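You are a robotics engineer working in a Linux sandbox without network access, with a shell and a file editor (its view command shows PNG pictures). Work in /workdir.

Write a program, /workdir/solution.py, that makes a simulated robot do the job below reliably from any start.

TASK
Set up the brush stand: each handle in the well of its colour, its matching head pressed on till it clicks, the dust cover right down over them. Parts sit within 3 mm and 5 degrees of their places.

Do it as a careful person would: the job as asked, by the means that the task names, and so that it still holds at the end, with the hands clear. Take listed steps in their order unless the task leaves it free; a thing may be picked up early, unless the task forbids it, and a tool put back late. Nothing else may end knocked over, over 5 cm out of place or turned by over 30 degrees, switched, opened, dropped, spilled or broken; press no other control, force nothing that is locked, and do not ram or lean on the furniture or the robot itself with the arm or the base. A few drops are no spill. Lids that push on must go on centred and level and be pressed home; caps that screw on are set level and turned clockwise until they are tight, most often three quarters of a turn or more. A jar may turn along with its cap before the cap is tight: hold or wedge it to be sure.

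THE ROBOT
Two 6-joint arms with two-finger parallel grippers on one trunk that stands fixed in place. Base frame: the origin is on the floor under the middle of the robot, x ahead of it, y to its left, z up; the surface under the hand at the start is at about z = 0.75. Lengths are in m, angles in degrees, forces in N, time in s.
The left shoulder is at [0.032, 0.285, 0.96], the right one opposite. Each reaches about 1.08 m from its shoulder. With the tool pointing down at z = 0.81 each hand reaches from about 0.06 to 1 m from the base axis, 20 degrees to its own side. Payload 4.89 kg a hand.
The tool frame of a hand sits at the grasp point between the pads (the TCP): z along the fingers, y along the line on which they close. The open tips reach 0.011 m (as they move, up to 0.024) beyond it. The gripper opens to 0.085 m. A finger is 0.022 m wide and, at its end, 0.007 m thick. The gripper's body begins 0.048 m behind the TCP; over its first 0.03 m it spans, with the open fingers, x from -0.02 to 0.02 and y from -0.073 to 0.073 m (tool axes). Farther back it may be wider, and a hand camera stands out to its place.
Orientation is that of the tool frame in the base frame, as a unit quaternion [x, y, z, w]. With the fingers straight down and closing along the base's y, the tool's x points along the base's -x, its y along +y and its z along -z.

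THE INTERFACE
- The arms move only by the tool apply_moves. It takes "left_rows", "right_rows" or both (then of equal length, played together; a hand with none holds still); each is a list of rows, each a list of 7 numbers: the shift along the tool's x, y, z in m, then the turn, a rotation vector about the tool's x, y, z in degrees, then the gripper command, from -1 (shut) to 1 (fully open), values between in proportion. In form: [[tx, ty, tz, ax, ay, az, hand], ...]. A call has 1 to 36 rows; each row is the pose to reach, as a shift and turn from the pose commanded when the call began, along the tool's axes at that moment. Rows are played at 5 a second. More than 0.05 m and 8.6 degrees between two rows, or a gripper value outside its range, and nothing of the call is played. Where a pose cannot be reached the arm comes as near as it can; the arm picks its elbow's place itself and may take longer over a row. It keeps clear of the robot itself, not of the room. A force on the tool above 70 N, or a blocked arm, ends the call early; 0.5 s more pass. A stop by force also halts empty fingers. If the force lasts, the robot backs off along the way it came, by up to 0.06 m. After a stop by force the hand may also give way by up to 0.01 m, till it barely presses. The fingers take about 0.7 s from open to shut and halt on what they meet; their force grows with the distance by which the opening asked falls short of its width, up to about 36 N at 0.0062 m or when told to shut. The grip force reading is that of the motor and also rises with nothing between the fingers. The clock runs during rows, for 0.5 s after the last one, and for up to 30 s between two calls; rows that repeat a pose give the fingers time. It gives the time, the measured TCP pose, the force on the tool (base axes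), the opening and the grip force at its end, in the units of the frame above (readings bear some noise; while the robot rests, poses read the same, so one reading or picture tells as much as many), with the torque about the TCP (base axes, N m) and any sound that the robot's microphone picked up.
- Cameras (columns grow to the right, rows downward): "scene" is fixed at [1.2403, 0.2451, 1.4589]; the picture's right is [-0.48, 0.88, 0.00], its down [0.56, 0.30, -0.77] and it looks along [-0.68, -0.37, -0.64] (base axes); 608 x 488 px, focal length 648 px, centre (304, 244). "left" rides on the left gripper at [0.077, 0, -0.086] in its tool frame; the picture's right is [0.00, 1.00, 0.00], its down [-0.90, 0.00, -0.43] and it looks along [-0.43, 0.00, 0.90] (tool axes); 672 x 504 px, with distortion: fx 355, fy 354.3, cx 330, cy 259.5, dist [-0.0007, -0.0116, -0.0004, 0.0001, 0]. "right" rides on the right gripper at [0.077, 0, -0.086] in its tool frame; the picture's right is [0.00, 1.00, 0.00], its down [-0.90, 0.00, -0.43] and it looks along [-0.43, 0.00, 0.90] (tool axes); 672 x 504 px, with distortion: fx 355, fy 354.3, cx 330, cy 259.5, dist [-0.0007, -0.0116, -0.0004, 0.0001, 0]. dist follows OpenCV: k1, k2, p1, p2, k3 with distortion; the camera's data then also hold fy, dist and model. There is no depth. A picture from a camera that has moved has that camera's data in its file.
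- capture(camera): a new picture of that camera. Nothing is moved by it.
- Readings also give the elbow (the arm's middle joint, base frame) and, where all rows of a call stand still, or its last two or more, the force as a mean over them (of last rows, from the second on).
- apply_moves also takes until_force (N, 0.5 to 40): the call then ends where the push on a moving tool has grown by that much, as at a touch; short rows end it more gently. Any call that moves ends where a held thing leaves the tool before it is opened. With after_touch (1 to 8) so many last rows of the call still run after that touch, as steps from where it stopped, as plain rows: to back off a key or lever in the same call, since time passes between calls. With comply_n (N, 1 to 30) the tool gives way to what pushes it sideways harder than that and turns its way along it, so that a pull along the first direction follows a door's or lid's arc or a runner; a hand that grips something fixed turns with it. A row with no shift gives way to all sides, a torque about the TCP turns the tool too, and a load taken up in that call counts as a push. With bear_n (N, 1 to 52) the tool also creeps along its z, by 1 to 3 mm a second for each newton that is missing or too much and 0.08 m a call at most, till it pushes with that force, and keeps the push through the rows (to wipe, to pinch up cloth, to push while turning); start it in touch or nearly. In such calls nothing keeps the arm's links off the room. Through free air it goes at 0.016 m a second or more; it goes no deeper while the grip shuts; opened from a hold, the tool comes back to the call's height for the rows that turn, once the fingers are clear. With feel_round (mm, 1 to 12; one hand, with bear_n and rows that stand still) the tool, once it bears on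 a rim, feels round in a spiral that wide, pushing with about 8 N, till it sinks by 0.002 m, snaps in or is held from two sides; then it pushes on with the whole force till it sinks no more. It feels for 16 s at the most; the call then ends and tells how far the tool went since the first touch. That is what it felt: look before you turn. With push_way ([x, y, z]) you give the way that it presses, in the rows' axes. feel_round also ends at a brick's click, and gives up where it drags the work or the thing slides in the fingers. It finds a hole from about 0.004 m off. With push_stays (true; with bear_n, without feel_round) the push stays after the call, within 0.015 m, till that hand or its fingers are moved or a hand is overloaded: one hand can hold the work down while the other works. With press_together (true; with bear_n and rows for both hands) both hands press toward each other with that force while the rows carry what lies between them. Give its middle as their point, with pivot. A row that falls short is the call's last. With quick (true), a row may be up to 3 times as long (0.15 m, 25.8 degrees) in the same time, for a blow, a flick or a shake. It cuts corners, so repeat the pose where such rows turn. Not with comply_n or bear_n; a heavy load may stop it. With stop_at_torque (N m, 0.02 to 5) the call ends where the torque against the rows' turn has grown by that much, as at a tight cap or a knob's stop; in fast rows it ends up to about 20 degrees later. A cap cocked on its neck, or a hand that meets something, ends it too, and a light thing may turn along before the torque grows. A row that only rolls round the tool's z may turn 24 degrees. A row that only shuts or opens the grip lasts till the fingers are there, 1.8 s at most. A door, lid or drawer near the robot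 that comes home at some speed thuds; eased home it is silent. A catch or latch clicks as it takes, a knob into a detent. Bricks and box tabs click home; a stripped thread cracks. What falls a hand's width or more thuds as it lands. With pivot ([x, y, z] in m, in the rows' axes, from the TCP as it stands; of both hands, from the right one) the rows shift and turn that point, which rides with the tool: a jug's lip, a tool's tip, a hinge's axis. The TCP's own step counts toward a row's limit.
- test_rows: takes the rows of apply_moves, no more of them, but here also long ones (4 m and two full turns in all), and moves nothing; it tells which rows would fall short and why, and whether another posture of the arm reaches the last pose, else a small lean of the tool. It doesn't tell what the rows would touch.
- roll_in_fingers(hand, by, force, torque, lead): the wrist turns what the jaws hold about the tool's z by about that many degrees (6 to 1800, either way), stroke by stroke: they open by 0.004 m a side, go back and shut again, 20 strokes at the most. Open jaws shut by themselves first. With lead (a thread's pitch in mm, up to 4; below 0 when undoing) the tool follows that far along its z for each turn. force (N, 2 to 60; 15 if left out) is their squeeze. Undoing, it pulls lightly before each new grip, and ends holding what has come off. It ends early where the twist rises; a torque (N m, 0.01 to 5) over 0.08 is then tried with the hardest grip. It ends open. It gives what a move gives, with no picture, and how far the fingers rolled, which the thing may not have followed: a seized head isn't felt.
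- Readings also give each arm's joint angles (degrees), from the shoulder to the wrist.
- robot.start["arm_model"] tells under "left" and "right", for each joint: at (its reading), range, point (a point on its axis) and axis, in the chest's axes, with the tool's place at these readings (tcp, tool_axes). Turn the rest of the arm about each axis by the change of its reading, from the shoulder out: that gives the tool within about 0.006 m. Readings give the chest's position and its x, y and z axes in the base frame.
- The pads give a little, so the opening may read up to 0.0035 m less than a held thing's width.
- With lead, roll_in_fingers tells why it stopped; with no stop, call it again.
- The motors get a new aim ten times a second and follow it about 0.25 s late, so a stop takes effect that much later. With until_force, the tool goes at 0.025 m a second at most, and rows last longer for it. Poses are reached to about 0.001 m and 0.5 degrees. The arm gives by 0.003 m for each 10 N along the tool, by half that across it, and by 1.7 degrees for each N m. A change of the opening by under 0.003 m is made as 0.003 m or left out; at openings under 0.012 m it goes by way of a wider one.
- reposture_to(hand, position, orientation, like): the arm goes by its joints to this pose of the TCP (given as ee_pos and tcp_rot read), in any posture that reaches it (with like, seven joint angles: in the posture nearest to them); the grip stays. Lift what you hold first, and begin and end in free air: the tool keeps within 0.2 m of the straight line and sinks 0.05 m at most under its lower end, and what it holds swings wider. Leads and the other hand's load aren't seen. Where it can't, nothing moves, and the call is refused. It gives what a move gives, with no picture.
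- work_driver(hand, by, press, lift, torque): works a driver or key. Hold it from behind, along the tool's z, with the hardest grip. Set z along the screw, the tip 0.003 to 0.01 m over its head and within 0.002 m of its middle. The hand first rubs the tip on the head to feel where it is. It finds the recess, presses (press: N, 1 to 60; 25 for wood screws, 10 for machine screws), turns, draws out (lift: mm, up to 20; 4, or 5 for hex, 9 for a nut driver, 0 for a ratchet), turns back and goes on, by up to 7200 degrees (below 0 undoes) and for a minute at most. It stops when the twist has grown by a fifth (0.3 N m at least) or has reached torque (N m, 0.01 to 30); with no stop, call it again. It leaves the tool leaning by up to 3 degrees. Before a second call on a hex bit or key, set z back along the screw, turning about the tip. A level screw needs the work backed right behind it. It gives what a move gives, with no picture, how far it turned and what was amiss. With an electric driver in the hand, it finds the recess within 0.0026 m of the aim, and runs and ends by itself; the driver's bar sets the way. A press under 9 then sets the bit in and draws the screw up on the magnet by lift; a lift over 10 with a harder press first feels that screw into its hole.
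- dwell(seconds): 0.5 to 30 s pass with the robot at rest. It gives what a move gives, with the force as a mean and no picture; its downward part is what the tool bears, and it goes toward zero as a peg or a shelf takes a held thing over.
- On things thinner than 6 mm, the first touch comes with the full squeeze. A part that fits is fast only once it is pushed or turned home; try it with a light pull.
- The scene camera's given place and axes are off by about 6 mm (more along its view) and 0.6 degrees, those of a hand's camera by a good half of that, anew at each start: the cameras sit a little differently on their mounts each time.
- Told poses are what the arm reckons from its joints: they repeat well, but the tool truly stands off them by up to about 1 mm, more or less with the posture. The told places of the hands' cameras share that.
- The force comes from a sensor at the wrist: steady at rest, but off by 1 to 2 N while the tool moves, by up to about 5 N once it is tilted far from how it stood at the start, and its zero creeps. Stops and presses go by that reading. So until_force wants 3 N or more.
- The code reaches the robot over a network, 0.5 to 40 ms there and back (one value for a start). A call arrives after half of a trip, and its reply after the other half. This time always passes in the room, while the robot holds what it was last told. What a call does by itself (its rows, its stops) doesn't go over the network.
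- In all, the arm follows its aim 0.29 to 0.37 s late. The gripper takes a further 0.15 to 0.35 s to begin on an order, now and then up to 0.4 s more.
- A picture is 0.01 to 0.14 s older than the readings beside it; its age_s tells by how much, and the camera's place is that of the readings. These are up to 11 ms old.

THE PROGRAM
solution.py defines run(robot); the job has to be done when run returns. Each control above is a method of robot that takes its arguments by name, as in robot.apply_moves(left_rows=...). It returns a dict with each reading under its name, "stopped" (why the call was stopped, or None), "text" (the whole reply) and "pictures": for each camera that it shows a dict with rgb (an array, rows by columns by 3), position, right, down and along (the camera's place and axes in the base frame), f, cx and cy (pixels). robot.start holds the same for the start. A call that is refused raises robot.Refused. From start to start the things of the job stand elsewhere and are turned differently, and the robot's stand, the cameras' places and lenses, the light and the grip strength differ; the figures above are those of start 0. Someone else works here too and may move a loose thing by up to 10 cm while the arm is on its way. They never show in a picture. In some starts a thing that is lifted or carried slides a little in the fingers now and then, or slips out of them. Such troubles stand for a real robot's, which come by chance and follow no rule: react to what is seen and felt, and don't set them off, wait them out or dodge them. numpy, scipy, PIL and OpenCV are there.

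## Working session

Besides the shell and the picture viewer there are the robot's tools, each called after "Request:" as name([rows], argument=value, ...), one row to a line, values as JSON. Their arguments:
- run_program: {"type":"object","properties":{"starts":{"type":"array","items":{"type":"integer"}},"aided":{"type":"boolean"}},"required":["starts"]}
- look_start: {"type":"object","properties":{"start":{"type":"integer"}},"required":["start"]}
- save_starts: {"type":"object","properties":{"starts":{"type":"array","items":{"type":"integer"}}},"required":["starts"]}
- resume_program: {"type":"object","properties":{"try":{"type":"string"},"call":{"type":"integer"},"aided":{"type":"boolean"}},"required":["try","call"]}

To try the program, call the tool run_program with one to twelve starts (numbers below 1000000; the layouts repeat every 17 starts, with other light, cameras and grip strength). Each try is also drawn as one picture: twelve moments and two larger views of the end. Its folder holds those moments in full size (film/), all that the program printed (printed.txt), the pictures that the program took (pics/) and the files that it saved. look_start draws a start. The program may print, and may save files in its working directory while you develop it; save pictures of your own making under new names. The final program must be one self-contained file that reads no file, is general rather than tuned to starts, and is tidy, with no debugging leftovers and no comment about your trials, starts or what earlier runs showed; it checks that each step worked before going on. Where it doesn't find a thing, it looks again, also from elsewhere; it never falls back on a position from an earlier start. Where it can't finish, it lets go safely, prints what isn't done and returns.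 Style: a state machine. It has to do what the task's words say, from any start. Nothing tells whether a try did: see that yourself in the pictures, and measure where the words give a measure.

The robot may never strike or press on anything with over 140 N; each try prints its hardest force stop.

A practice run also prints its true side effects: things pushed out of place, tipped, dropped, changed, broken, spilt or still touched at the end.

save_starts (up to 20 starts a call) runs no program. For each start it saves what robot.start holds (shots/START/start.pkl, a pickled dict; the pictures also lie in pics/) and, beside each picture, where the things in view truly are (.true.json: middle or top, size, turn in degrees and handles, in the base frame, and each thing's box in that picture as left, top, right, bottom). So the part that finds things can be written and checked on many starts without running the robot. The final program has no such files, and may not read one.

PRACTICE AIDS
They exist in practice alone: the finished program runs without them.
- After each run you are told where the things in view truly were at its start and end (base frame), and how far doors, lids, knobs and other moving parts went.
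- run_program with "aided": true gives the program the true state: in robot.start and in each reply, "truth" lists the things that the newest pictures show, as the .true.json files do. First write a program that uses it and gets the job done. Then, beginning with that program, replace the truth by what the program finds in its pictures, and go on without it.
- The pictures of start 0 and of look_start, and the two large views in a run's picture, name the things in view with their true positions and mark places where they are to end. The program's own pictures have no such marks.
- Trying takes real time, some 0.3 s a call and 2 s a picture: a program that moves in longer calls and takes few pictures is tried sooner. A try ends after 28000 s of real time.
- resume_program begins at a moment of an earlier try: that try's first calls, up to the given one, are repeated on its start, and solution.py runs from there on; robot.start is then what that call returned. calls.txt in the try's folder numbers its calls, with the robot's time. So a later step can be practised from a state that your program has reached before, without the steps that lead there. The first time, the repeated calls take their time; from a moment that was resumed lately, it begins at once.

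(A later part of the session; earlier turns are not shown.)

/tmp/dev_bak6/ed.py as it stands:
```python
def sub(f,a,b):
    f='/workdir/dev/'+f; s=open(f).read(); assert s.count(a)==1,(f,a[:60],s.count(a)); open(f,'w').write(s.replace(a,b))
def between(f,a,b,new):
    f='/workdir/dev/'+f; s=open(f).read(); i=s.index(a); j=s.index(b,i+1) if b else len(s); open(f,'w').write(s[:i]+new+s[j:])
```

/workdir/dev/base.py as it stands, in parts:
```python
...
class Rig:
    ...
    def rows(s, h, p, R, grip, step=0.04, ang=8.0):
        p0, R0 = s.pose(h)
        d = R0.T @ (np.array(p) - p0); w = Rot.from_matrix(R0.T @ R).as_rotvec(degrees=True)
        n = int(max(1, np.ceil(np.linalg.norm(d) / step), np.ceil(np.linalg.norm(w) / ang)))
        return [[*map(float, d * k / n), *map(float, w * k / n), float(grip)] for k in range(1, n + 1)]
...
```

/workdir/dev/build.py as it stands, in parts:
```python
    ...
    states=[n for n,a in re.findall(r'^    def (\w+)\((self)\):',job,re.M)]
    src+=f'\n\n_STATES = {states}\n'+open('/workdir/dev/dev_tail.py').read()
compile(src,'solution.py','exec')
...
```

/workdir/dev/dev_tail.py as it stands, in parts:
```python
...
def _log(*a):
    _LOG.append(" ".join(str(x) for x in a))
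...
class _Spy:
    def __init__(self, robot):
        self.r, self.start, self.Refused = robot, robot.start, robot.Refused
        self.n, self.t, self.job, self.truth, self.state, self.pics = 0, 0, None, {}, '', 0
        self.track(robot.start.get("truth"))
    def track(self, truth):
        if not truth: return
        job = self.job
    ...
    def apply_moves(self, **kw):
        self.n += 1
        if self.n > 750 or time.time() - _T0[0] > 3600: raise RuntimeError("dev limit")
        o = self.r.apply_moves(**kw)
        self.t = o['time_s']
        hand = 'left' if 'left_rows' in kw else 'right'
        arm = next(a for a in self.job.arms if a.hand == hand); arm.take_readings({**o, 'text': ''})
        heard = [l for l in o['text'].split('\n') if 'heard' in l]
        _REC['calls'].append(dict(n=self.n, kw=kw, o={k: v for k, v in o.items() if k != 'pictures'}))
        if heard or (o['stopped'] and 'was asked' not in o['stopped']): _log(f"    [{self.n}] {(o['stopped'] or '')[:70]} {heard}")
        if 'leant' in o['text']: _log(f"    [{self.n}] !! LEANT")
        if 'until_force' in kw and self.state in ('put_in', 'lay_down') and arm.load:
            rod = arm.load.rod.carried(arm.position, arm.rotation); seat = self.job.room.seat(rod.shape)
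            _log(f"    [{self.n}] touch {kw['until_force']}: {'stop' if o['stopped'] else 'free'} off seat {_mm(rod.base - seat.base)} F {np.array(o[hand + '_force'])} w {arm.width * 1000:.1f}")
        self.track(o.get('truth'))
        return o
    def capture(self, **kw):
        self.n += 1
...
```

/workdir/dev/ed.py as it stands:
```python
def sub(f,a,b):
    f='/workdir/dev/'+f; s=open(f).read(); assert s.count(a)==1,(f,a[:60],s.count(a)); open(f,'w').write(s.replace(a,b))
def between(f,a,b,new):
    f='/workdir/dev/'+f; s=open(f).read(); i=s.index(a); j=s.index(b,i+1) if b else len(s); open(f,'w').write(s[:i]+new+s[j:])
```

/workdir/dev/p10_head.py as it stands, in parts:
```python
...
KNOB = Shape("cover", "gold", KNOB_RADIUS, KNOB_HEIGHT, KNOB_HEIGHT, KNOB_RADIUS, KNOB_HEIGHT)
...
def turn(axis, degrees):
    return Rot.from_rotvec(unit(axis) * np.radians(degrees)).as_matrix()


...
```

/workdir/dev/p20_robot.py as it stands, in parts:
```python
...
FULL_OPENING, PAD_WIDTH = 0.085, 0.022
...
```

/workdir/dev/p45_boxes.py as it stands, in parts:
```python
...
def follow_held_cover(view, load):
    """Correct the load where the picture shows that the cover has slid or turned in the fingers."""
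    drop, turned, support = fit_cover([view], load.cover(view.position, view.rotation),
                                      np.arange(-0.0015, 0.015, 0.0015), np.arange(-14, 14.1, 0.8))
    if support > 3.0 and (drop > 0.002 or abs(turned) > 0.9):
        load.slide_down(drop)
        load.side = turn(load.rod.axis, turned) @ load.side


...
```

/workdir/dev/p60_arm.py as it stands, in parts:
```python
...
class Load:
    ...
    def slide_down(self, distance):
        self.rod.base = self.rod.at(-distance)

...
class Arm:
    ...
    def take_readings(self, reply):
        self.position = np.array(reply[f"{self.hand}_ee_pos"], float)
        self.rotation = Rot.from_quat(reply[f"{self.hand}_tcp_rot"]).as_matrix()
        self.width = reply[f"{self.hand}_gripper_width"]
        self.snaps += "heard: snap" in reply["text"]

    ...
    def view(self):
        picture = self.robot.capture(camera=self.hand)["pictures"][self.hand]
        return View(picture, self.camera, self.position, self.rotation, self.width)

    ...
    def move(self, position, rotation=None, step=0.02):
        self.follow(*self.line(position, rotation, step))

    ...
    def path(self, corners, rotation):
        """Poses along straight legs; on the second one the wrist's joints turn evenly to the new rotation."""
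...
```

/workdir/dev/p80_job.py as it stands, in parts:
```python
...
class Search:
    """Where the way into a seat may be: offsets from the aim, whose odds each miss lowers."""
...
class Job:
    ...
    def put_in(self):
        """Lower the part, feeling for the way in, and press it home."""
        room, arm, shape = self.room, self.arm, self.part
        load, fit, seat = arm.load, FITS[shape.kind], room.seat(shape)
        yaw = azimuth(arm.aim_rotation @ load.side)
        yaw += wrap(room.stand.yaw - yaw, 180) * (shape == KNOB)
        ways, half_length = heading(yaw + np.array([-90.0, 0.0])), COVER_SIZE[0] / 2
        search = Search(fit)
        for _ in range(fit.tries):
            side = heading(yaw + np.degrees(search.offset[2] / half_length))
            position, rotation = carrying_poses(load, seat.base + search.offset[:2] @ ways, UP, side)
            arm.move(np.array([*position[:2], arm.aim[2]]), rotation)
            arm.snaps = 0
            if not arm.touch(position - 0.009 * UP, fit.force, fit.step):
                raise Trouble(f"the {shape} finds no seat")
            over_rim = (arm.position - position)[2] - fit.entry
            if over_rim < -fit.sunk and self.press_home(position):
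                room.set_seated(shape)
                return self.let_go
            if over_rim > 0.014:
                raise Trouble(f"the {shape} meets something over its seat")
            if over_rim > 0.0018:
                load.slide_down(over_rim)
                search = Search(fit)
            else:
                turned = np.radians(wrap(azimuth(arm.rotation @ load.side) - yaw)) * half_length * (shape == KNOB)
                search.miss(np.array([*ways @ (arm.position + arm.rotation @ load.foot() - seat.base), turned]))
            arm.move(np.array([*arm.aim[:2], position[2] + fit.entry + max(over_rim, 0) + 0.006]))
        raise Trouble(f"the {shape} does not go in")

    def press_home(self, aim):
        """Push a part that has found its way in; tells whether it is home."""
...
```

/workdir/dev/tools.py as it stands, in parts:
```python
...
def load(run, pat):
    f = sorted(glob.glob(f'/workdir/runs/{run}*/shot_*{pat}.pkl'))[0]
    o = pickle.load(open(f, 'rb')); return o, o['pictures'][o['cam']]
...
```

```bash
cd /workdir/dev; cat build.py; cat > /tmp/e3.py <<'EOF'
import sys; sys.path.insert(0,'/workdir/dev')
from ed import sub, between
sub('p45_boxes.py','''    """Correct the load where the picture shows that the cover has slid or turned in the fingers."""''','''    """Correct the load if the picture shows that the cover has slid or turned in the fingers; tells whether so."""''')
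sub('p45_boxes.py','''    if support > 3.0 and (drop > 0.002 or abs(turned) > 0.9):
        load.slide_down(drop)
        load.side = turn(load.rod.axis, turned) @ load.side
''','''    slid = support > 3.0 and (drop > 0.002 or abs(turned) > 0.9)
    if slid:
        load.slide_down(drop)
        load.side = turn(load.rod.axis, turned) @ load.side
    return slid
''')
sub('p80_job.py','''            arm.move(np.array([*arm.aim[:2], position[2] + fit.entry + max(over_rim, 0) + 0.006]))
''','''            arm.move(np.array([*arm.aim[:2], position[2] + fit.entry + max(over_rim, 0) + 0.006]))
            if shape == KNOB and follow_held_cover(arm.view(), load):
                search = Search(fit)
''')
sub('dev_tail.py','''        o = self.r.apply_moves(**kw)
        self.t = o['time_s']
        hand = 'left' if 'left_rows' in kw else 'right'
        arm = next(a for a in self.job.arms if a.hand == hand); arm.take_readings({**o, 'text': ''})
''','''        hand = 'left' if 'left_rows' in kw else 'right'
        arm = next(a for a in self.job.arms if a.hand == hand); rows = kw[hand + '_rows']
        if _INJECT and arm.load and self.state == 'carry' and len(rows) > 6 and self.drops < 4 + (arm.load.rod.shape == KNOB) and self.rng.random() < _INJECT[arm.load.rod.shape.kind]:
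            k = int(self.rng.integers(1, len(rows) - 2)); self.drops += 1; g = 2 * (arm.width + .012) / FULL_OPENING - 1
            o = self.r.apply_moves(**{hand + '_rows': [r[:6] + [g if j >= k else -1] for j, r in enumerate(rows[:k + 3])]})
            _log(f"    [{self.n}] NOTE injected drop at row {k}/{len(rows)} tcp {o[hand + '_ee_pos']} {[l for l in o['text'].splitlines() if 'heard' in l]}")
            o = dict(self.r.apply_moves(**{hand + '_rows': [[0] * 6 + [-1]] * 4}), stopped='injected: the held thing left the tool'); self.n += 1
        else:
            o = self.r.apply_moves(**kw)
        self.t = o['time_s']
        arm.take_readings({**o, 'text': ''})
''')
sub('dev_tail.py','''        self.track(robot.start.get("truth"))
''','''        self.track(robot.start.get("truth"))
        self.drops, self.rng = 0, np.random.default_rng(int(robot.start['pictures']['scene']['rgb'].sum()))
''')
sub('dev_tail.py','self.n > 750','self.n > 900')
EOF
python3 /tmp/e3.py
```

```text
import glob, re, sys
src=''.join(open(f).read() for f in sorted(glob.glob('/workdir/dev/p[0-9][0-9]_*.py')))
if 'final' not in sys.argv:
    job=src[src.index('# ------------------------------------------------------------ states'):src.index('def run(robot)')]
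    states=[n for n,a in re.findall(r'^    def (\w+)\((self)\):',job,re.M)]
    src+=f'\n\n_STATES = {states}\n'+open('/workdir/dev/dev_tail.py').read()
compile(src,'solution.py','exec')
open('/workdir/solution.py','w').write(src); print(len(src.splitlines()),'lines')
```

```bash
cd /workdir/dev; python3 - <<'EOF'
from ed import sub
sub('build.py',"src+=f'\\n\\n_STATES = {states}\\n'","inject=dict(handle=.3,head=.4,cover=.7) if 'inject' in sys.argv else None\n    src+=f'\\n\\n_STATES = {states}\\n_INJECT = {inject}\\n'")
EOF
python3 build.py inject; grep -n "_INJECT =" ../solution.py
```

```text
2167 lines
2020:_INJECT = {'handle': 0.3, 'head': 0.4, 'cover': 0.7}
```

Request:
run_program(starts=[1013,1014,1015,1016,1017,1020,1021,1023], aided=true)

```text
start 1013: the program ran to its end; ended at 436 s after 273 calls; force stops 0; side effects: bs pink handle on the floor; picture: runs/018_start1013/film.png
truly, at the start (base frame, m): brush stand middle [0.732, -0.059, 0.771], turned -43.0 degrees; brush handle middle [0.679, 0.157, 0.801], turned 95.0 degrees; brush handle middle [0.669, 0.283, 0.801], turned 95.0 degrees; brush handle middle [0.683, 0.115, 0.801], turned 95.0 degrees; brush handle middle [0.676, 0.199, 0.801], turned 95.0 degrees; brush handle middle [0.672, 0.241, 0.801], turned 95.0 degrees; dust cover middle [0.766, 0.206, 0.843], turned 95.0 degrees; powder brush head middle [0.705, -0.295, 0.788], turned 78.0 degrees; blusher brush head middle [0.679, -0.418, 0.785], turned 78.0 degrees; contour brush head middle [0.696, -0.336, 0.782], turned 78.0 degrees; blending brush head middle [0.714, -0.253, 0.781], turned 78.0 degrees; shader brush head middle [0.688, -0.377, 0.778], turned 78.0 degrees; brush head board middle [0.696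, -0.336, 0.758], turned -102.0 degrees; handle board middle [0.726, 0.203, 0.765], turned -85.0 degrees
truly, at the end (base frame, m): brush stand middle [0.732, -0.059, 0.771], turned -43.0 degrees; brush handle middle [-0.297, -0.623, 0.007], turned 25.0 degrees; brush handle middle [0.669, 0.283, 0.801], turned 95.0 degrees; brush handle middle [0.732, -0.06, 0.805], turned 133.0 degrees; brush handle middle [0.676, 0.199, 0.801], turned 95.0 degrees; brush handle middle [0.672, 0.241, 0.801], turned 95.0 degrees; dust cover middle [0.766, 0.206, 0.843], turned 95.0 degrees; powder brush head middle [0.705, -0.295, 0.788], turned 78.0 degrees; blusher brush head middle [0.679, -0.418, 0.785], turned 78.0 degrees; contour brush head middle [0.696, -0.336, 0.782], turned 78.0 degrees; blending brush head middle [0.714, -0.253, 0.781], turned 78.0 degrees; shader brush head middle [0.688, -0.377, 0.778], turned 78.0 degrees; brush head board middle [0.696, -0.336, 0.758], turned -102.0 degrees; pencil drawer middle [0.65, -0.609, 0.691], slid to 0.068 (shut 0.0, open 0.19); eyebrow pencil cap middle [0.755, -0.623, 0.755], turned 54.0 degrees
truly, parts that move: pencil drawer slides from 0 (shut) to 190 (open) mm: 68 at the start, 68 to 68 on the way, 68 at the end; top desk drawer slides from 0 (shut) to 343 (open) mm: 0 at the start, 0 to 0 on the way, 0 at the end
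Not in place: blue handle, yellow handle, teal handle, pink handle, blue head, yellow head, purple head, teal head, pink head, dust cover

start 1014: the program ran to its end; ended at 1150 s after 610 calls; force stops 0; side effects: bs cover on the floor; picture: runs/018_start1014/film.png
truly, at the start (base frame, m): brush stand middle [0.865, -0.017, 0.771], turned 107.0 degrees; brush handle middle [0.742, 0.23, 0.801], turned 89.0 degrees; brush handle middle [0.743, 0.356, 0.801], turned 89.0 degrees; brush handle middle [0.741, 0.188, 0.801], turned 89.0 degrees; brush handle middle [0.742, 0.272, 0.801], turned 89.0 degrees; brush handle middle [0.743, 0.314, 0.801], turned 89.0 degrees; dust cover middle [0.832, 0.271, 0.843], turned 89.0 degrees; powder brush head middle [0.734, -0.277, 0.762], turned -94.0 degrees; blusher brush head middle [0.747, -0.422, 0.76], turned 29.0 degrees; contour brush head middle [0.808, -0.3, 0.782], turned 105.0 degrees; blending brush head middle [0.826, -0.201, 0.757], turned 20.0 degrees; shader brush head middle [0.775, -0.366, 0.757], turned 81.0 degrees; handle board middle [0.792, 0.271, 0.765], turned -91.0 degrees
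truly, at the end (base frame, m): brush stand middle [0.865, -0.017, 0.771], turned 107.0 degrees; brush handle middle [0.887, -0.09, 0.805], turned 96.0 degrees; brush handle middle [0.876, -0.054, 0.805], turned 55.0 degrees; brush handle middle [0.865, -0.017, 0.805], turned 96.0 degrees; brush handle middle [0.854, 0.019, 0.805], turned 75.0 degrees; brush handle middle [0.843, 0.055, 0.805], turned 82.0 degrees; dust cover middle [0.227, 0.26, 0.03], turned 57.0 degrees; powder brush head middle [0.887, -0.09, 0.87], turned -133.0 degrees; blusher brush head middle [0.876, -0.054, 0.867], turned -115.0 degrees; contour brush head middle [0.865, -0.017, 0.865], turned 132.0 degrees; blending brush head middle [0.854, 0.019, 0.863], turned -140.0 degrees; shader brush head middle [0.844, 0.055, 0.861], turned 46.0 degrees
truly, parts that move: spray bottle trigger turns from 0 (shut) to 20 (open) degrees: -0 at the start, -0 to -0 on the way, -0 at the end; top desk drawer slides from 0 (shut) to 343 (open) mm: 0 at the start, 0 to 0 on the way, 0 at the end; pencil drawer slides from 0 (shut) to 190 (open) mm: 68 at the start, 68 to 68 on the way, 68 at the end
Not in place: dust cover

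start 1015: the program ran to its end; ended at 345 s after 201 calls; force stops 0; side effects: none; picture: runs/018_start1015/film.png
truly, at the start (base frame, m): brush stand middle [0.89, -0.021, 0.771], turned -91.0 degrees; brush handle middle [0.843, 0.227, 0.801], turned 86.0 degrees; brush handle middle [0.852, 0.353, 0.801], turned 86.0 degrees; brush handle middle [0.84, 0.186, 0.801], turned 86.0 degrees; brush handle middle [0.846, 0.269, 0.801], turned 86.0 degrees; brush handle middle [0.849, 0.311, 0.801], turned 86.0 degrees; dust cover middle [0.936, 0.263, 0.843], turned 86.0 degrees; powder brush head middle [0.859, -0.224, 0.788], turned 98.0 degrees; blusher brush head middle [0.827, -0.342, 0.766], turned -143.0 degrees; contour brush head middle [0.865, -0.266, 0.782], turned 98.0 degrees; blending brush head middle [0.853, -0.183, 0.781], turned 98.0 degrees; shader brush head middle [0.871, -0.308, 0.778], turned 98.0 degrees; handle board middle [0.896, 0.266, 0.765], turned -94.0 degrees; brush head board middle [0.865, -0.266, 0.758], turned -82.0 degrees
truly, at the end (base frame, m): brush stand middle [0.89, -0.021, 0.771], turned -91.0 degrees; brush handle middle [0.892, 0.055, 0.805], turned 56.0 degrees; brush handle middle [0.891, 0.017, 0.805], turned 94.0 degrees; brush handle middle [0.913, 0.14, 0.756], turned -94.0 degrees; brush handle middle [0.889, -0.059, 0.805], turned 76.0 degrees; brush handle middle [0.888, -0.097, 0.805], turned 86.0 degrees; dust cover middle [0.936, 0.263, 0.843], turned 86.0 degrees; powder brush head middle [0.859, -0.224, 0.788], turned 98.0 degrees; blusher brush head middle [0.827, -0.342, 0.766], turned -143.0 degrees; contour brush head middle [0.865, -0.266, 0.782], turned 98.0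 degrees; blending brush head middle [0.853, -0.183, 0.781], turned 98.0 degrees; shader brush head middle [0.871, -0.308, 0.778], turned 98.0 degrees
truly, parts that move: spray bottle trigger turns from 0 (shut) to 20 (open) degrees: -0 at the start, -0 to -0 on the way, -0 at the end; top desk drawer slides from 0 (shut) to 343 (open) mm: 0 at the start, 0 to 0 on the way, 0 at the end; pencil drawer slides from 0 (shut) to 190 (open) mm: 68 at the start, 68 to 68 on the way, 68 at the end
Not in place: purple handle, blue head, yellow head, purple head, teal head, pink head, dust cover

start 1016: the program ran to its end; ended at 1051 s after 565 calls; force stops 0; side effects: none; picture: runs/018_start1016/film.png
truly, at the start (base frame, m): brush stand middle [0.783, -0.062, 0.771], turned -93.0 degrees; brush handle middle [0.691, 0.168, 0.801], turned 83.0 degrees; brush handle middle [0.705, 0.293, 0.801], turned 83.0 degrees; brush handle middle [0.686, 0.126, 0.801], turned 83.0 degrees; brush handle middle [0.695, 0.21, 0.801], turned 83.0 degrees; brush handle middle [0.7, 0.251, 0.801], turned 83.0 degrees; dust cover middle [0.785, 0.199, 0.843], turned 83.0 degrees; powder brush head middle [0.668, -0.289, 0.788], turned 83.0 degrees; blusher brush head middle [0.653, -0.414, 0.785], turned 83.0 degrees; contour brush head middle [0.663, -0.331, 0.782], turned 83.0 degrees; blending brush head middle [0.722, -0.2, 0.757], turned 19.0 degrees; shader brush head middle [0.729, -0.335, 0.757], turned 149.0 degrees; brush head board middle [0.663, -0.331, 0.758], turned -97.0 degrees; handle board middle [0.745, 0.204, 0.765], turned -97.0 degrees; brush pot middle [0.915, -0.225, 0.798], turned -90.0 degrees
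truly, at the end (base frame, m): brush stand middle [0.783, -0.062, 0.771], turned -93.0 degrees; brush handle middle [0.788, 0.014, 0.806], turned 84.0 degrees; brush handle middle [0.785, -0.024, 0.805], turned -53.0 degrees; brush handle middle [0.783, -0.062, 0.805], turned 83.0 degrees; brush handle middle [0.781, -0.1, 0.805], turned 92.0 degrees; brush handle middle [0.779, -0.138, 0.805], turned 146.0 degrees; dust cover middle [0.731, 0.036, 0.848], turned 80.0 degrees; powder brush head middle [0.791, 0.013, 0.87], turned 125.0 degrees; blusher brush head middle [0.785, -0.024, 0.867], turned 96.0 degrees; contour brush head middle [0.783, -0.062, 0.865], turned 82.0 degrees; blending brush head middle [0.781, -0.1, 0.863], turned 73.0 degrees; shader brush head middle [0.779, -0.138, 0.86], turned 168.0 degrees; brush head board middle [0.663, -0.331, 0.758], turned -97.0 degrees; pencil drawer middle [0.65, -0.609, 0.691], slid to 0.068 (shut 0.0, open 0.19); eyebrow pencil cap middle [0.755, -0.623, 0.755], turned 54.0 degrees
truly, parts that move: pencil drawer slides from 0 (shut) to 190 (open) mm: 68 at the start, 68 to 68 on the way, 68 at the end; top desk drawer slides from 0 (shut) to 343 (open) mm: 0 at the start, 0 to 0 on the way, 0 at the end; spray bottle trigger turns from 0 (shut) to 20 (open) degrees: -0 at the start, -0 to -0 on the way, -0 at the end
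Not in place: pink head, dust cover

start 1017: the program ran to its end; ended at 467 s after 290 calls; force stops 0; side effects: bs teal handle on the floor; picture: runs/018_start1017/film.png
truly, at the start (base frame, m): brush stand middle [0.832, -0.09, 0.771], turned -25.0 degrees; brush handle middle [0.789, 0.135, 0.801], turned 94.0 degrees; brush handle middle [0.779, 0.26, 0.801], turned 94.0 degrees; brush handle middle [0.792, 0.093, 0.801], turned 94.0 degrees; brush handle middle [0.786, 0.176, 0.801], turned 94.0 degrees; brush handle middle [0.782, 0.218, 0.801], turned 94.0 degrees; dust cover middle [0.875, 0.183, 0.843], turned 94.0 degrees; powder brush head middle [0.807, -0.274, 0.788], turned 74.0 degrees; blusher brush head middle [0.823, -0.464, 0.76], turned 137.0 degrees; contour brush head middle [0.795, -0.315, 0.782], turned 74.0 degrees; blending brush head middle [0.818, -0.234, 0.781], turned 74.0 degrees; shader brush head middle [0.782, -0.391, 0.765], turned -160.0 degrees; brush head board middle [0.795, -0.315, 0.758], turned -106.0 degrees
truly, at the end (base frame, m): brush stand middle [0.832, -0.09, 0.771], turned -25.0 degrees; brush handle middle [0.763, -0.058, 0.805], turned 148.0 degrees; brush handle middle [0.905, 0.024, 0.757], turned 51.0 degrees; brush handle middle [0.867, -0.107, 0.805], turned 148.0 degrees; brush handle middle [0.782, 0.218, 0.801], turned 94.0 degrees; dust cover middle [0.875, 0.183, 0.843], turned 94.0 degrees; powder brush head middle [0.807, -0.274, 0.788], turned 74.0 degrees; blusher brush head middle [0.823, -0.464, 0.76], turned 137.0 degrees; contour brush head middle [0.795, -0.315, 0.782], turned 74.0 degrees; blending brush head middle [0.818, -0.234, 0.781], turned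 74.0 degrees; shader brush head middle [0.782, -0.391, 0.765], turned -160.0 degrees
truly, parts that move: top desk drawer slides from 0 (shut) to 343 (open) mm: 0 at the start, 0 to 0 on the way, 0 at the end; pencil drawer slides from 0 (shut) to 190 (open) mm: 68 at the start, 68 to 68 on the way, 68 at the end
Not in place: blue handle, purple handle, teal handle, blue head, yellow head, purple head, teal head, pink head, dust cover

start 1020: the program ran to its end; ended at 888 s after 500 calls; force stops 0; side effects: none; picture: runs/018_start1020/film.png
truly, at the start (base frame, m): brush stand middle [0.846, -0.128, 0.771], turned -91.0 degrees; brush handle middle [0.733, 0.1, 0.801], turned 98.0 degrees; brush handle middle [0.715, 0.224, 0.801], turned 98.0 degrees; brush handle middle [0.739, 0.058, 0.801], turned 98.0 degrees; brush handle middle [0.727, 0.141, 0.801], turned 98.0 degrees; brush handle middle [0.721, 0.183, 0.801], turned 98.0 degrees; dust cover middle [0.816, 0.154, 0.843], turned 98.0 degrees; powder brush head middle [0.717, -0.306, 0.788], turned 102.0 degrees; blusher brush head middle [0.743, -0.43, 0.785], turned 102.0 degrees; contour brush head middle [0.726, -0.348, 0.782], turned 102.0 degrees; blending brush head middle [0.708, -0.265, 0.781], turned 102.0 degrees; shader brush head middle [0.734, -0.389, 0.778], turned 102.0 degrees; brush head board middle [0.726, -0.348, 0.758], turned -78.0 degrees; brush pot middle [0.965, -0.275, 0.798], turned -90.0 degrees; handle board middle [0.777, 0.148, 0.765], turned -82.0 degrees; lipstick cap middle [1.065, -0.265, 0.8], turned -73.0 degrees
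truly, at the end (base frame, m): brush stand middle [0.846, -0.128, 0.771], turned -91.0 degrees; brush handle middle [0.848, -0.052, 0.805], turned 78.0 degrees; brush handle middle [0.847, -0.091, 0.805], turned 98.0 degrees; brush handle middle [0.846, -0.128, 0.805], turned 75.0 degrees; brush handle middle [0.846, -0.166, 0.805], turned 86.0 degrees; brush handle middle [0.845, -0.204, 0.805], turned 87.0 degrees; dust cover middle [0.816, 0.154, 0.843], turned 98.0 degrees; powder brush head middle [0.849, -0.052, 0.87], turned -45.0 degrees; blusher brush head middle [0.902, -0.136, 0.775], turned 5.0 degrees; contour brush head middle [0.846, -0.128, 0.864], turned 69.0 degrees; blending brush head middle [0.846, -0.166, 0.863], turned 152.0 degrees; shader brush head middle [0.845, -0.204, 0.86], turned 93.0 degrees; brush head board middle [0.726, -0.348, 0.758], turned -78.0 degrees
truly, parts that move: spray bottle trigger turns from 0 (shut) to 20 (open) degrees: -0 at the start, -0 to -0 on the way, -0 at the end; pencil drawer slides from 0 (shut) to 190 (open) mm: 68 at the start, 68 to 68 on the way, 68 at the end; top desk drawer slides from 0 (shut) to 343 (open) mm: 0 at the start, 0 to 0 on the way, 0 at the end; blusher compact lid turns from 0 (shut) to 115 (open) degrees: -0 at the start, -0 to -0 on the way, -0 at the end
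Not in place: teal head, dust cover

start 1021: the program ran to its end; ended at 612 s after 333 calls; force stops 0; side effects: none; picture: runs/018_start1021/film.png
truly, at the start (base frame, m): brush stand middle [0.895, -0.106, 0.771], turned 98.0 degrees; brush handle middle [0.776, 0.181, 0.801], turned 89.0 degrees; brush handle middle [0.779, 0.307, 0.801], turned 89.0 degrees; brush handle middle [0.775, 0.139, 0.801], turned 89.0 degrees; brush handle middle [0.777, 0.223, 0.801], turned 89.0 degrees; brush handle middle [0.778, 0.265, 0.801], turned 89.0 degrees; dust cover middle [0.867, 0.221, 0.843], turned 89.0 degrees; powder brush head middle [0.793, -0.223, 0.788], turned 90.0 degrees; blusher brush head middle [0.793, -0.349, 0.785], turned 90.0 degrees; contour brush head middle [0.793, -0.265, 0.782], turned 90.0 degrees; blending brush head middle [0.709, -0.191, 0.757], turned -11.0 degrees; shader brush head middle [0.753, -0.289, 0.757], turned -165.0 degrees; brush head board middle [0.793, -0.265, 0.758], turned -90.0 degrees
truly, at the end (base frame, m): brush stand middle [0.895, -0.106, 0.771], turned 98.0 degrees; brush handle middle [0.905, -0.181, 0.805], turned 146.0 degrees; brush handle middle [0.901, -0.144, 0.805], turned 57.0 degrees; brush handle middle [0.896, -0.106, 0.805], turned 87.0 degrees; brush handle middle [0.89, -0.069, 0.805], turned 79.0 degrees; brush handle middle [0.824, 0.158, 0.765], turned 4.0 degrees; dust cover middle [0.867, 0.221, 0.843], turned 89.0 degrees; powder brush head middle [0.793, -0.223, 0.788], turned 90.0 degrees; blusher brush head middle [0.793, -0.349, 0.785], turned 90.0 degrees; contour brush head middle [0.793, -0.265, 0.782], turned 90.0 degrees; blending brush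 head middle [0.709, -0.191, 0.757], turned -11.0 degrees; shader brush head middle [0.753, -0.289, 0.757], turned -165.0 degrees
truly, parts that move: spray bottle trigger turns from 0 (shut) to 20 (open) degrees: -0 at the start, -0 to -0 on the way, -0 at the end; pencil drawer slides from 0 (shut) to 190 (open) mm: 68 at the start, 68 to 68 on the way, 68 at the end; top desk drawer slides from 0 (shut) to 343 (open) mm: 0 at the start, 0 to 0 on the way, 0 at the end
Not in place: blue handle, blue head, yellow head, purple head, teal head, pink head, dust cover

start 1023: the program ran to its end; ended at 940 s after 464 calls; force stops 0; side effects: none; picture: runs/018_start1023/film.png
truly, at the start (base frame, m): brush stand middle [0.892, -0.142, 0.771], turned 98.0 degrees; brush handle middle [0.74, 0.181, 0.801], turned 86.0 degrees; brush handle middle [0.748, 0.307, 0.801], turned 86.0 degrees; brush handle middle [0.737, 0.139, 0.801], turned 86.0 degrees; brush handle middle [0.743, 0.223, 0.801], turned 86.0 degrees; brush handle middle [0.746, 0.265, 0.801], turned 86.0 degrees; dust cover middle [0.833, 0.217, 0.843], turned 86.0 degrees; powder brush head middle [0.769, -0.231, 0.788], turned 101.0 degrees; blusher brush head middle [0.793, -0.355, 0.785], turned 101.0 degrees; contour brush head middle [0.777, -0.272, 0.782], turned 101.0 degrees; blending brush head middle [0.761, -0.19, 0.781], turned 101.0 degrees; shader brush head middle [0.84, -0.337, 0.757], turned 129.0 degrees; brush head board middle [0.777, -0.272, 0.758], turned -79.0 degrees; handle board middle [0.793, 0.22, 0.765], turned -94.0 degrees
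truly, at the end (base frame, m): brush stand middle [0.892, -0.142, 0.771], turned 98.0 degrees; brush handle middle [0.902, -0.218, 0.805], turned 85.0 degrees; brush handle middle [0.897, -0.179, 0.805], turned 75.0 degrees; brush handle middle [0.892, -0.142, 0.805], turned 170.0 degrees; brush handle middle [0.887, -0.104, 0.805], turned 84.0 degrees; brush handle middle [0.882, -0.067, 0.805], turned 76.0 degrees; dust cover middle [0.892, -0.142, 0.847], turned 97.0 degrees; powder brush head middle [0.902, -0.218, 0.87], turned 143.0 degrees; blusher brush head middle [0.897, -0.179, 0.868], turned 109.0 degrees; contour brush head middle [0.892, -0.142, 0.865], turned -155.0 degrees; blending brush head middle [0.887, -0.104, 0.863], turned 158.0 degrees; shader brush head middle [0.882, -0.067, 0.861], turned -85.0 degrees
truly, parts that move: pencil drawer slides from 0 (shut) to 190 (open) mm: 68 at the start, 68 to 68 on the way, 68 at the end; top desk drawer slides from 0 (shut) to 343 (open) mm: 0 at the start, 0 to 0 on the way, 0 at the end
The brush stand is set up.
```

```bash
cd /workdir/dev; python3 build.py; for d in ../runs/018_start*; do echo "== $d $(tail -1 $d/log.txt)"; grep -A4 "NOTE inj" $d/log.txt | grep -E "NOTE|TRUE" | sed 's/TRUE in hand: tool \[[^]]*\]//; s/NOTE injected drop//; s/tcp \[[^]]*\]$//' | cut -c1-150; grep '!!' $d/log.txt | grep -v slipped | sed 's/.*Trouble: //' | uniq -c | cut -c1-140; done
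```

```text
2167 lines
== ../runs/018_start1013 end calls 273 pics 125 t=436 real 670 cpu 26
    [70]  at row 4/11 tcp [0.6727, 0.0289, 0.881] []
    [71]  world [-545.1 -452.7 -848. ] tilt 90 (thought 3)
      4 not in sight: pink handle
== ../runs/018_start1014 end calls 610 pics 224 t=1150 real 1516 cpu 69
    [162]  at row 19/35 tcp [0.8051, -0.1256, 0.8223] []
    [163]  world [ 35.4 -83.4 -67.9] tilt 83 (thought 20)
    [163] TRUE MOVED blending brush head: by [-4. -5.  0.] to [0.822, -0.206, 0.757] yaw 20.0->-169.0 tilt 89->88 
    [189]  at row 6/25 tcp [0.7758, -0.1868, 0.8241] []
    [190]  world [-15.8 -26.8 -51.8] tilt 83 (thought 38)
    [216]  at row 21/26 tcp [0.8693, -0.0946, 0.8915] []
    [217]  world [  4.2   2.7 -22.1] tilt 15 (thought 0)
    [270]  at row 25/34 tcp [0.6796, 0.0092, 0.8794] []
    [271]  world [  -0.5    0.2 -106.2] tilt 0 (thought 0)
    [464]  at row 20/29 tcp [0.7752, 0.0037, 1.0962] ['heard: thud, thud']
    [465]  world [-556.   255.8 -974.4] tilt 90 (thought 0) yaw -49.8
      1 the right arm did not get through: injected: the held thing left the tool
      1 the fingers met something on their way to the blue head
      1 the blue head is not where it was seen
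      4 not in sight: dust cover
== ../runs/018_start1015 end calls 201 pics 83 t=345 real 524 cpu 25
    [54]  at row 5/13 tcp [0.868, 0.0402, 0.8811] []
    [55]  world [ 39.2  99.2 -99.1] tilt 90 (thought 0)
     10 the right hand has no way to take the purple handle
== ../runs/018_start1016 end calls 565 pics 217 t=1051 real 1480 cpu 57
    [102]  at row 6/26 tcp [0.6942, 0.0808, 0.8819] []
    [103]  world [ 24.8  -9.3 -91.3] tilt 103 (thought 2)
    [127]  at row 16/23 tcp [0.7332, -0.0348, 0.8786] []
    [128]  world [-19.3  43.8 -95.6] tilt 84 (thought 0)
    [232]  at row 22/34 tcp [0.7184, -0.11, 0.8221] []
    [233]  world [ -4.6  -5.  -53.6] tilt 0 (thought 0)
    [257]  at row 9/13 tcp [0.765, -0.1005, 0.9004] []
    [258]  world [ -56.7  103.5 -140.4] tilt 88 (thought 0)
    [402]  at row 10/28 tcp [0.7058, -0.0223, 0.9801] []
    [403]  world [ 18.3  56.9 -40.3] tilt 22 (thought 1) yaw -6.0
    [403] TRUE MOVED powder brush head: by [ 4. -1.  0.] to [0.791, 0.013, 0.87] yaw 125.0->125.0 tilt 0->4 
      1 the pink head is not in its place
      3 not in sight: pink head
== ../runs/018_start1017 end calls 290 pics 126 t=467 real 706 cpu 29
    [52]  at row 6/15 tcp [0.815, -0.0337, 0.8826] []
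    [53]  world [ 87.7  54.9 -98.4] tilt 90 (thought 6)
    [109]  at row 1/21 tcp [0.7262, 0.2195, 0.8811] []
    [110]  world [-37.6  16.3 -99.5] tilt 90 (thought 2)
    [137]  at row 7/35 tcp [0.7069, 0.1637, 0.8998] ['heard: thud, thud']
    [138]  world [-376.8  500.7 -872. ] tilt 90 (thought 80)
      3 not in sight: teal handle
== ../runs/018_start1020 end calls 500 pics 201 t=888 real 1239 cpu 43
    [192]  at row 23/26 tcp [0.8287, -0.0896, 0.8986] []
    [193]  world [ 116.9    0.6 -134.5] tilt 93 (thought 0)
    [262]  at row 5/23 tcp [0.7338, -0.1475, 0.8078] []
    [263]  world [-72.2  27.6 -51. ] tilt 79 (thought 1)
    [299]  at row 2/35 tcp [0.7014, -0.1208, 0.8236] []
    [300]  world [ 21.7 -99.1 -47.1] tilt 81 (thought 76)
    [347]  at row 28/34 tcp [0.8595, -0.0906, 1.0469] ['heard: thud']
    [348]  world [  26.2  -36.6 -269.9] tilt 148 (thought 43)
      1 the teal head is not where it seemed to be
      3 not in sight: teal head
== ../runs/018_start1021 end calls 333 pics 132 t=612 real 936 cpu 43
    [70]  at row 19/24 tcp [0.8993, -0.1817, 0.8822] []
    [71]  world [-81.  -12.2 -88.7] tilt 75 (thought 0)
    [136]  at row 7/22 tcp [0.7853, 0.0758, 0.88] []
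    [137]  world [ 29.1  80.7 -90. ] tilt 90 (thought 0)
    [196]  at row 29/33 tcp [0.8848, -0.1822, 0.8682] []
    [197]  world [-18.1   0.2 -18.6] tilt 1 (thought 0)
    [222]  at row 8/33 tcp [0.7941, -0.0969, 0.8689] []
    [223]  world [  0.1  32.7 -90.8] tilt 90 (thought 70)
      1 the right arm did not get through: injected: the held thing left the tool
     10 the right hand has no way to take the blue handle
== ../runs/018_start1023 end calls 464 pics 159 t=940 real 1314 cpu 55
    [62]  at row 7/18 tcp [0.8236, -0.0306, 0.881] []
    [63]  world [ -6.2 -14.2 -97.6] tilt 90 (thought 0)
    [212]  at row 9/17 tcp [0.8286, -0.152, 0.8991] []
    [213]  world [ -15.2    4.4 -140.2] tilt 84 (thought 0)
    [257]  at row 11/30 tcp [0.8318, -0.2456, 0.8619] []
    [258]  world [  2.8  25.7 -90. ] tilt 95 (thought 76)
    [282]  at row 8/14 tcp [0.8652, -0.2249, 0.8997] []
    [283]  world [ -0.2   0.9 -19. ] tilt 26 (thought 0)
    [425]  at row 6/31 tcp [0.8161, 0.0677, 0.9971] []
    [426]  world [  2.7  53.1 -60.5] tilt 1 (thought 2) yaw -1.6
      1 the right arm did not get through: injected: the held thing left the tool
      1 the blue head has been moved
      1 the fingers closed to 0.0 mm, which is not the blue head
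```

```bash
cd /workdir && wc -l dev/p*.py dev/dev_tail.py && ls
```

```text
   134 dev/p10_head.py
    96 dev/p20_robot.py
   153 dev/p30_vision.py
   124 dev/p35_stand.py
   250 dev/p40_rods.py
   175 dev/p45_boxes.py
   159 dev/p50_room.py
   232 dev/p60_arm.py
   223 dev/p70_plan.py
   470 dev/p80_job.py
   147 dev/dev_tail.py
  2163 total
all_truth.txt
alltruth.py
dev
pics
runs
shots
solution.py
start0
view
```

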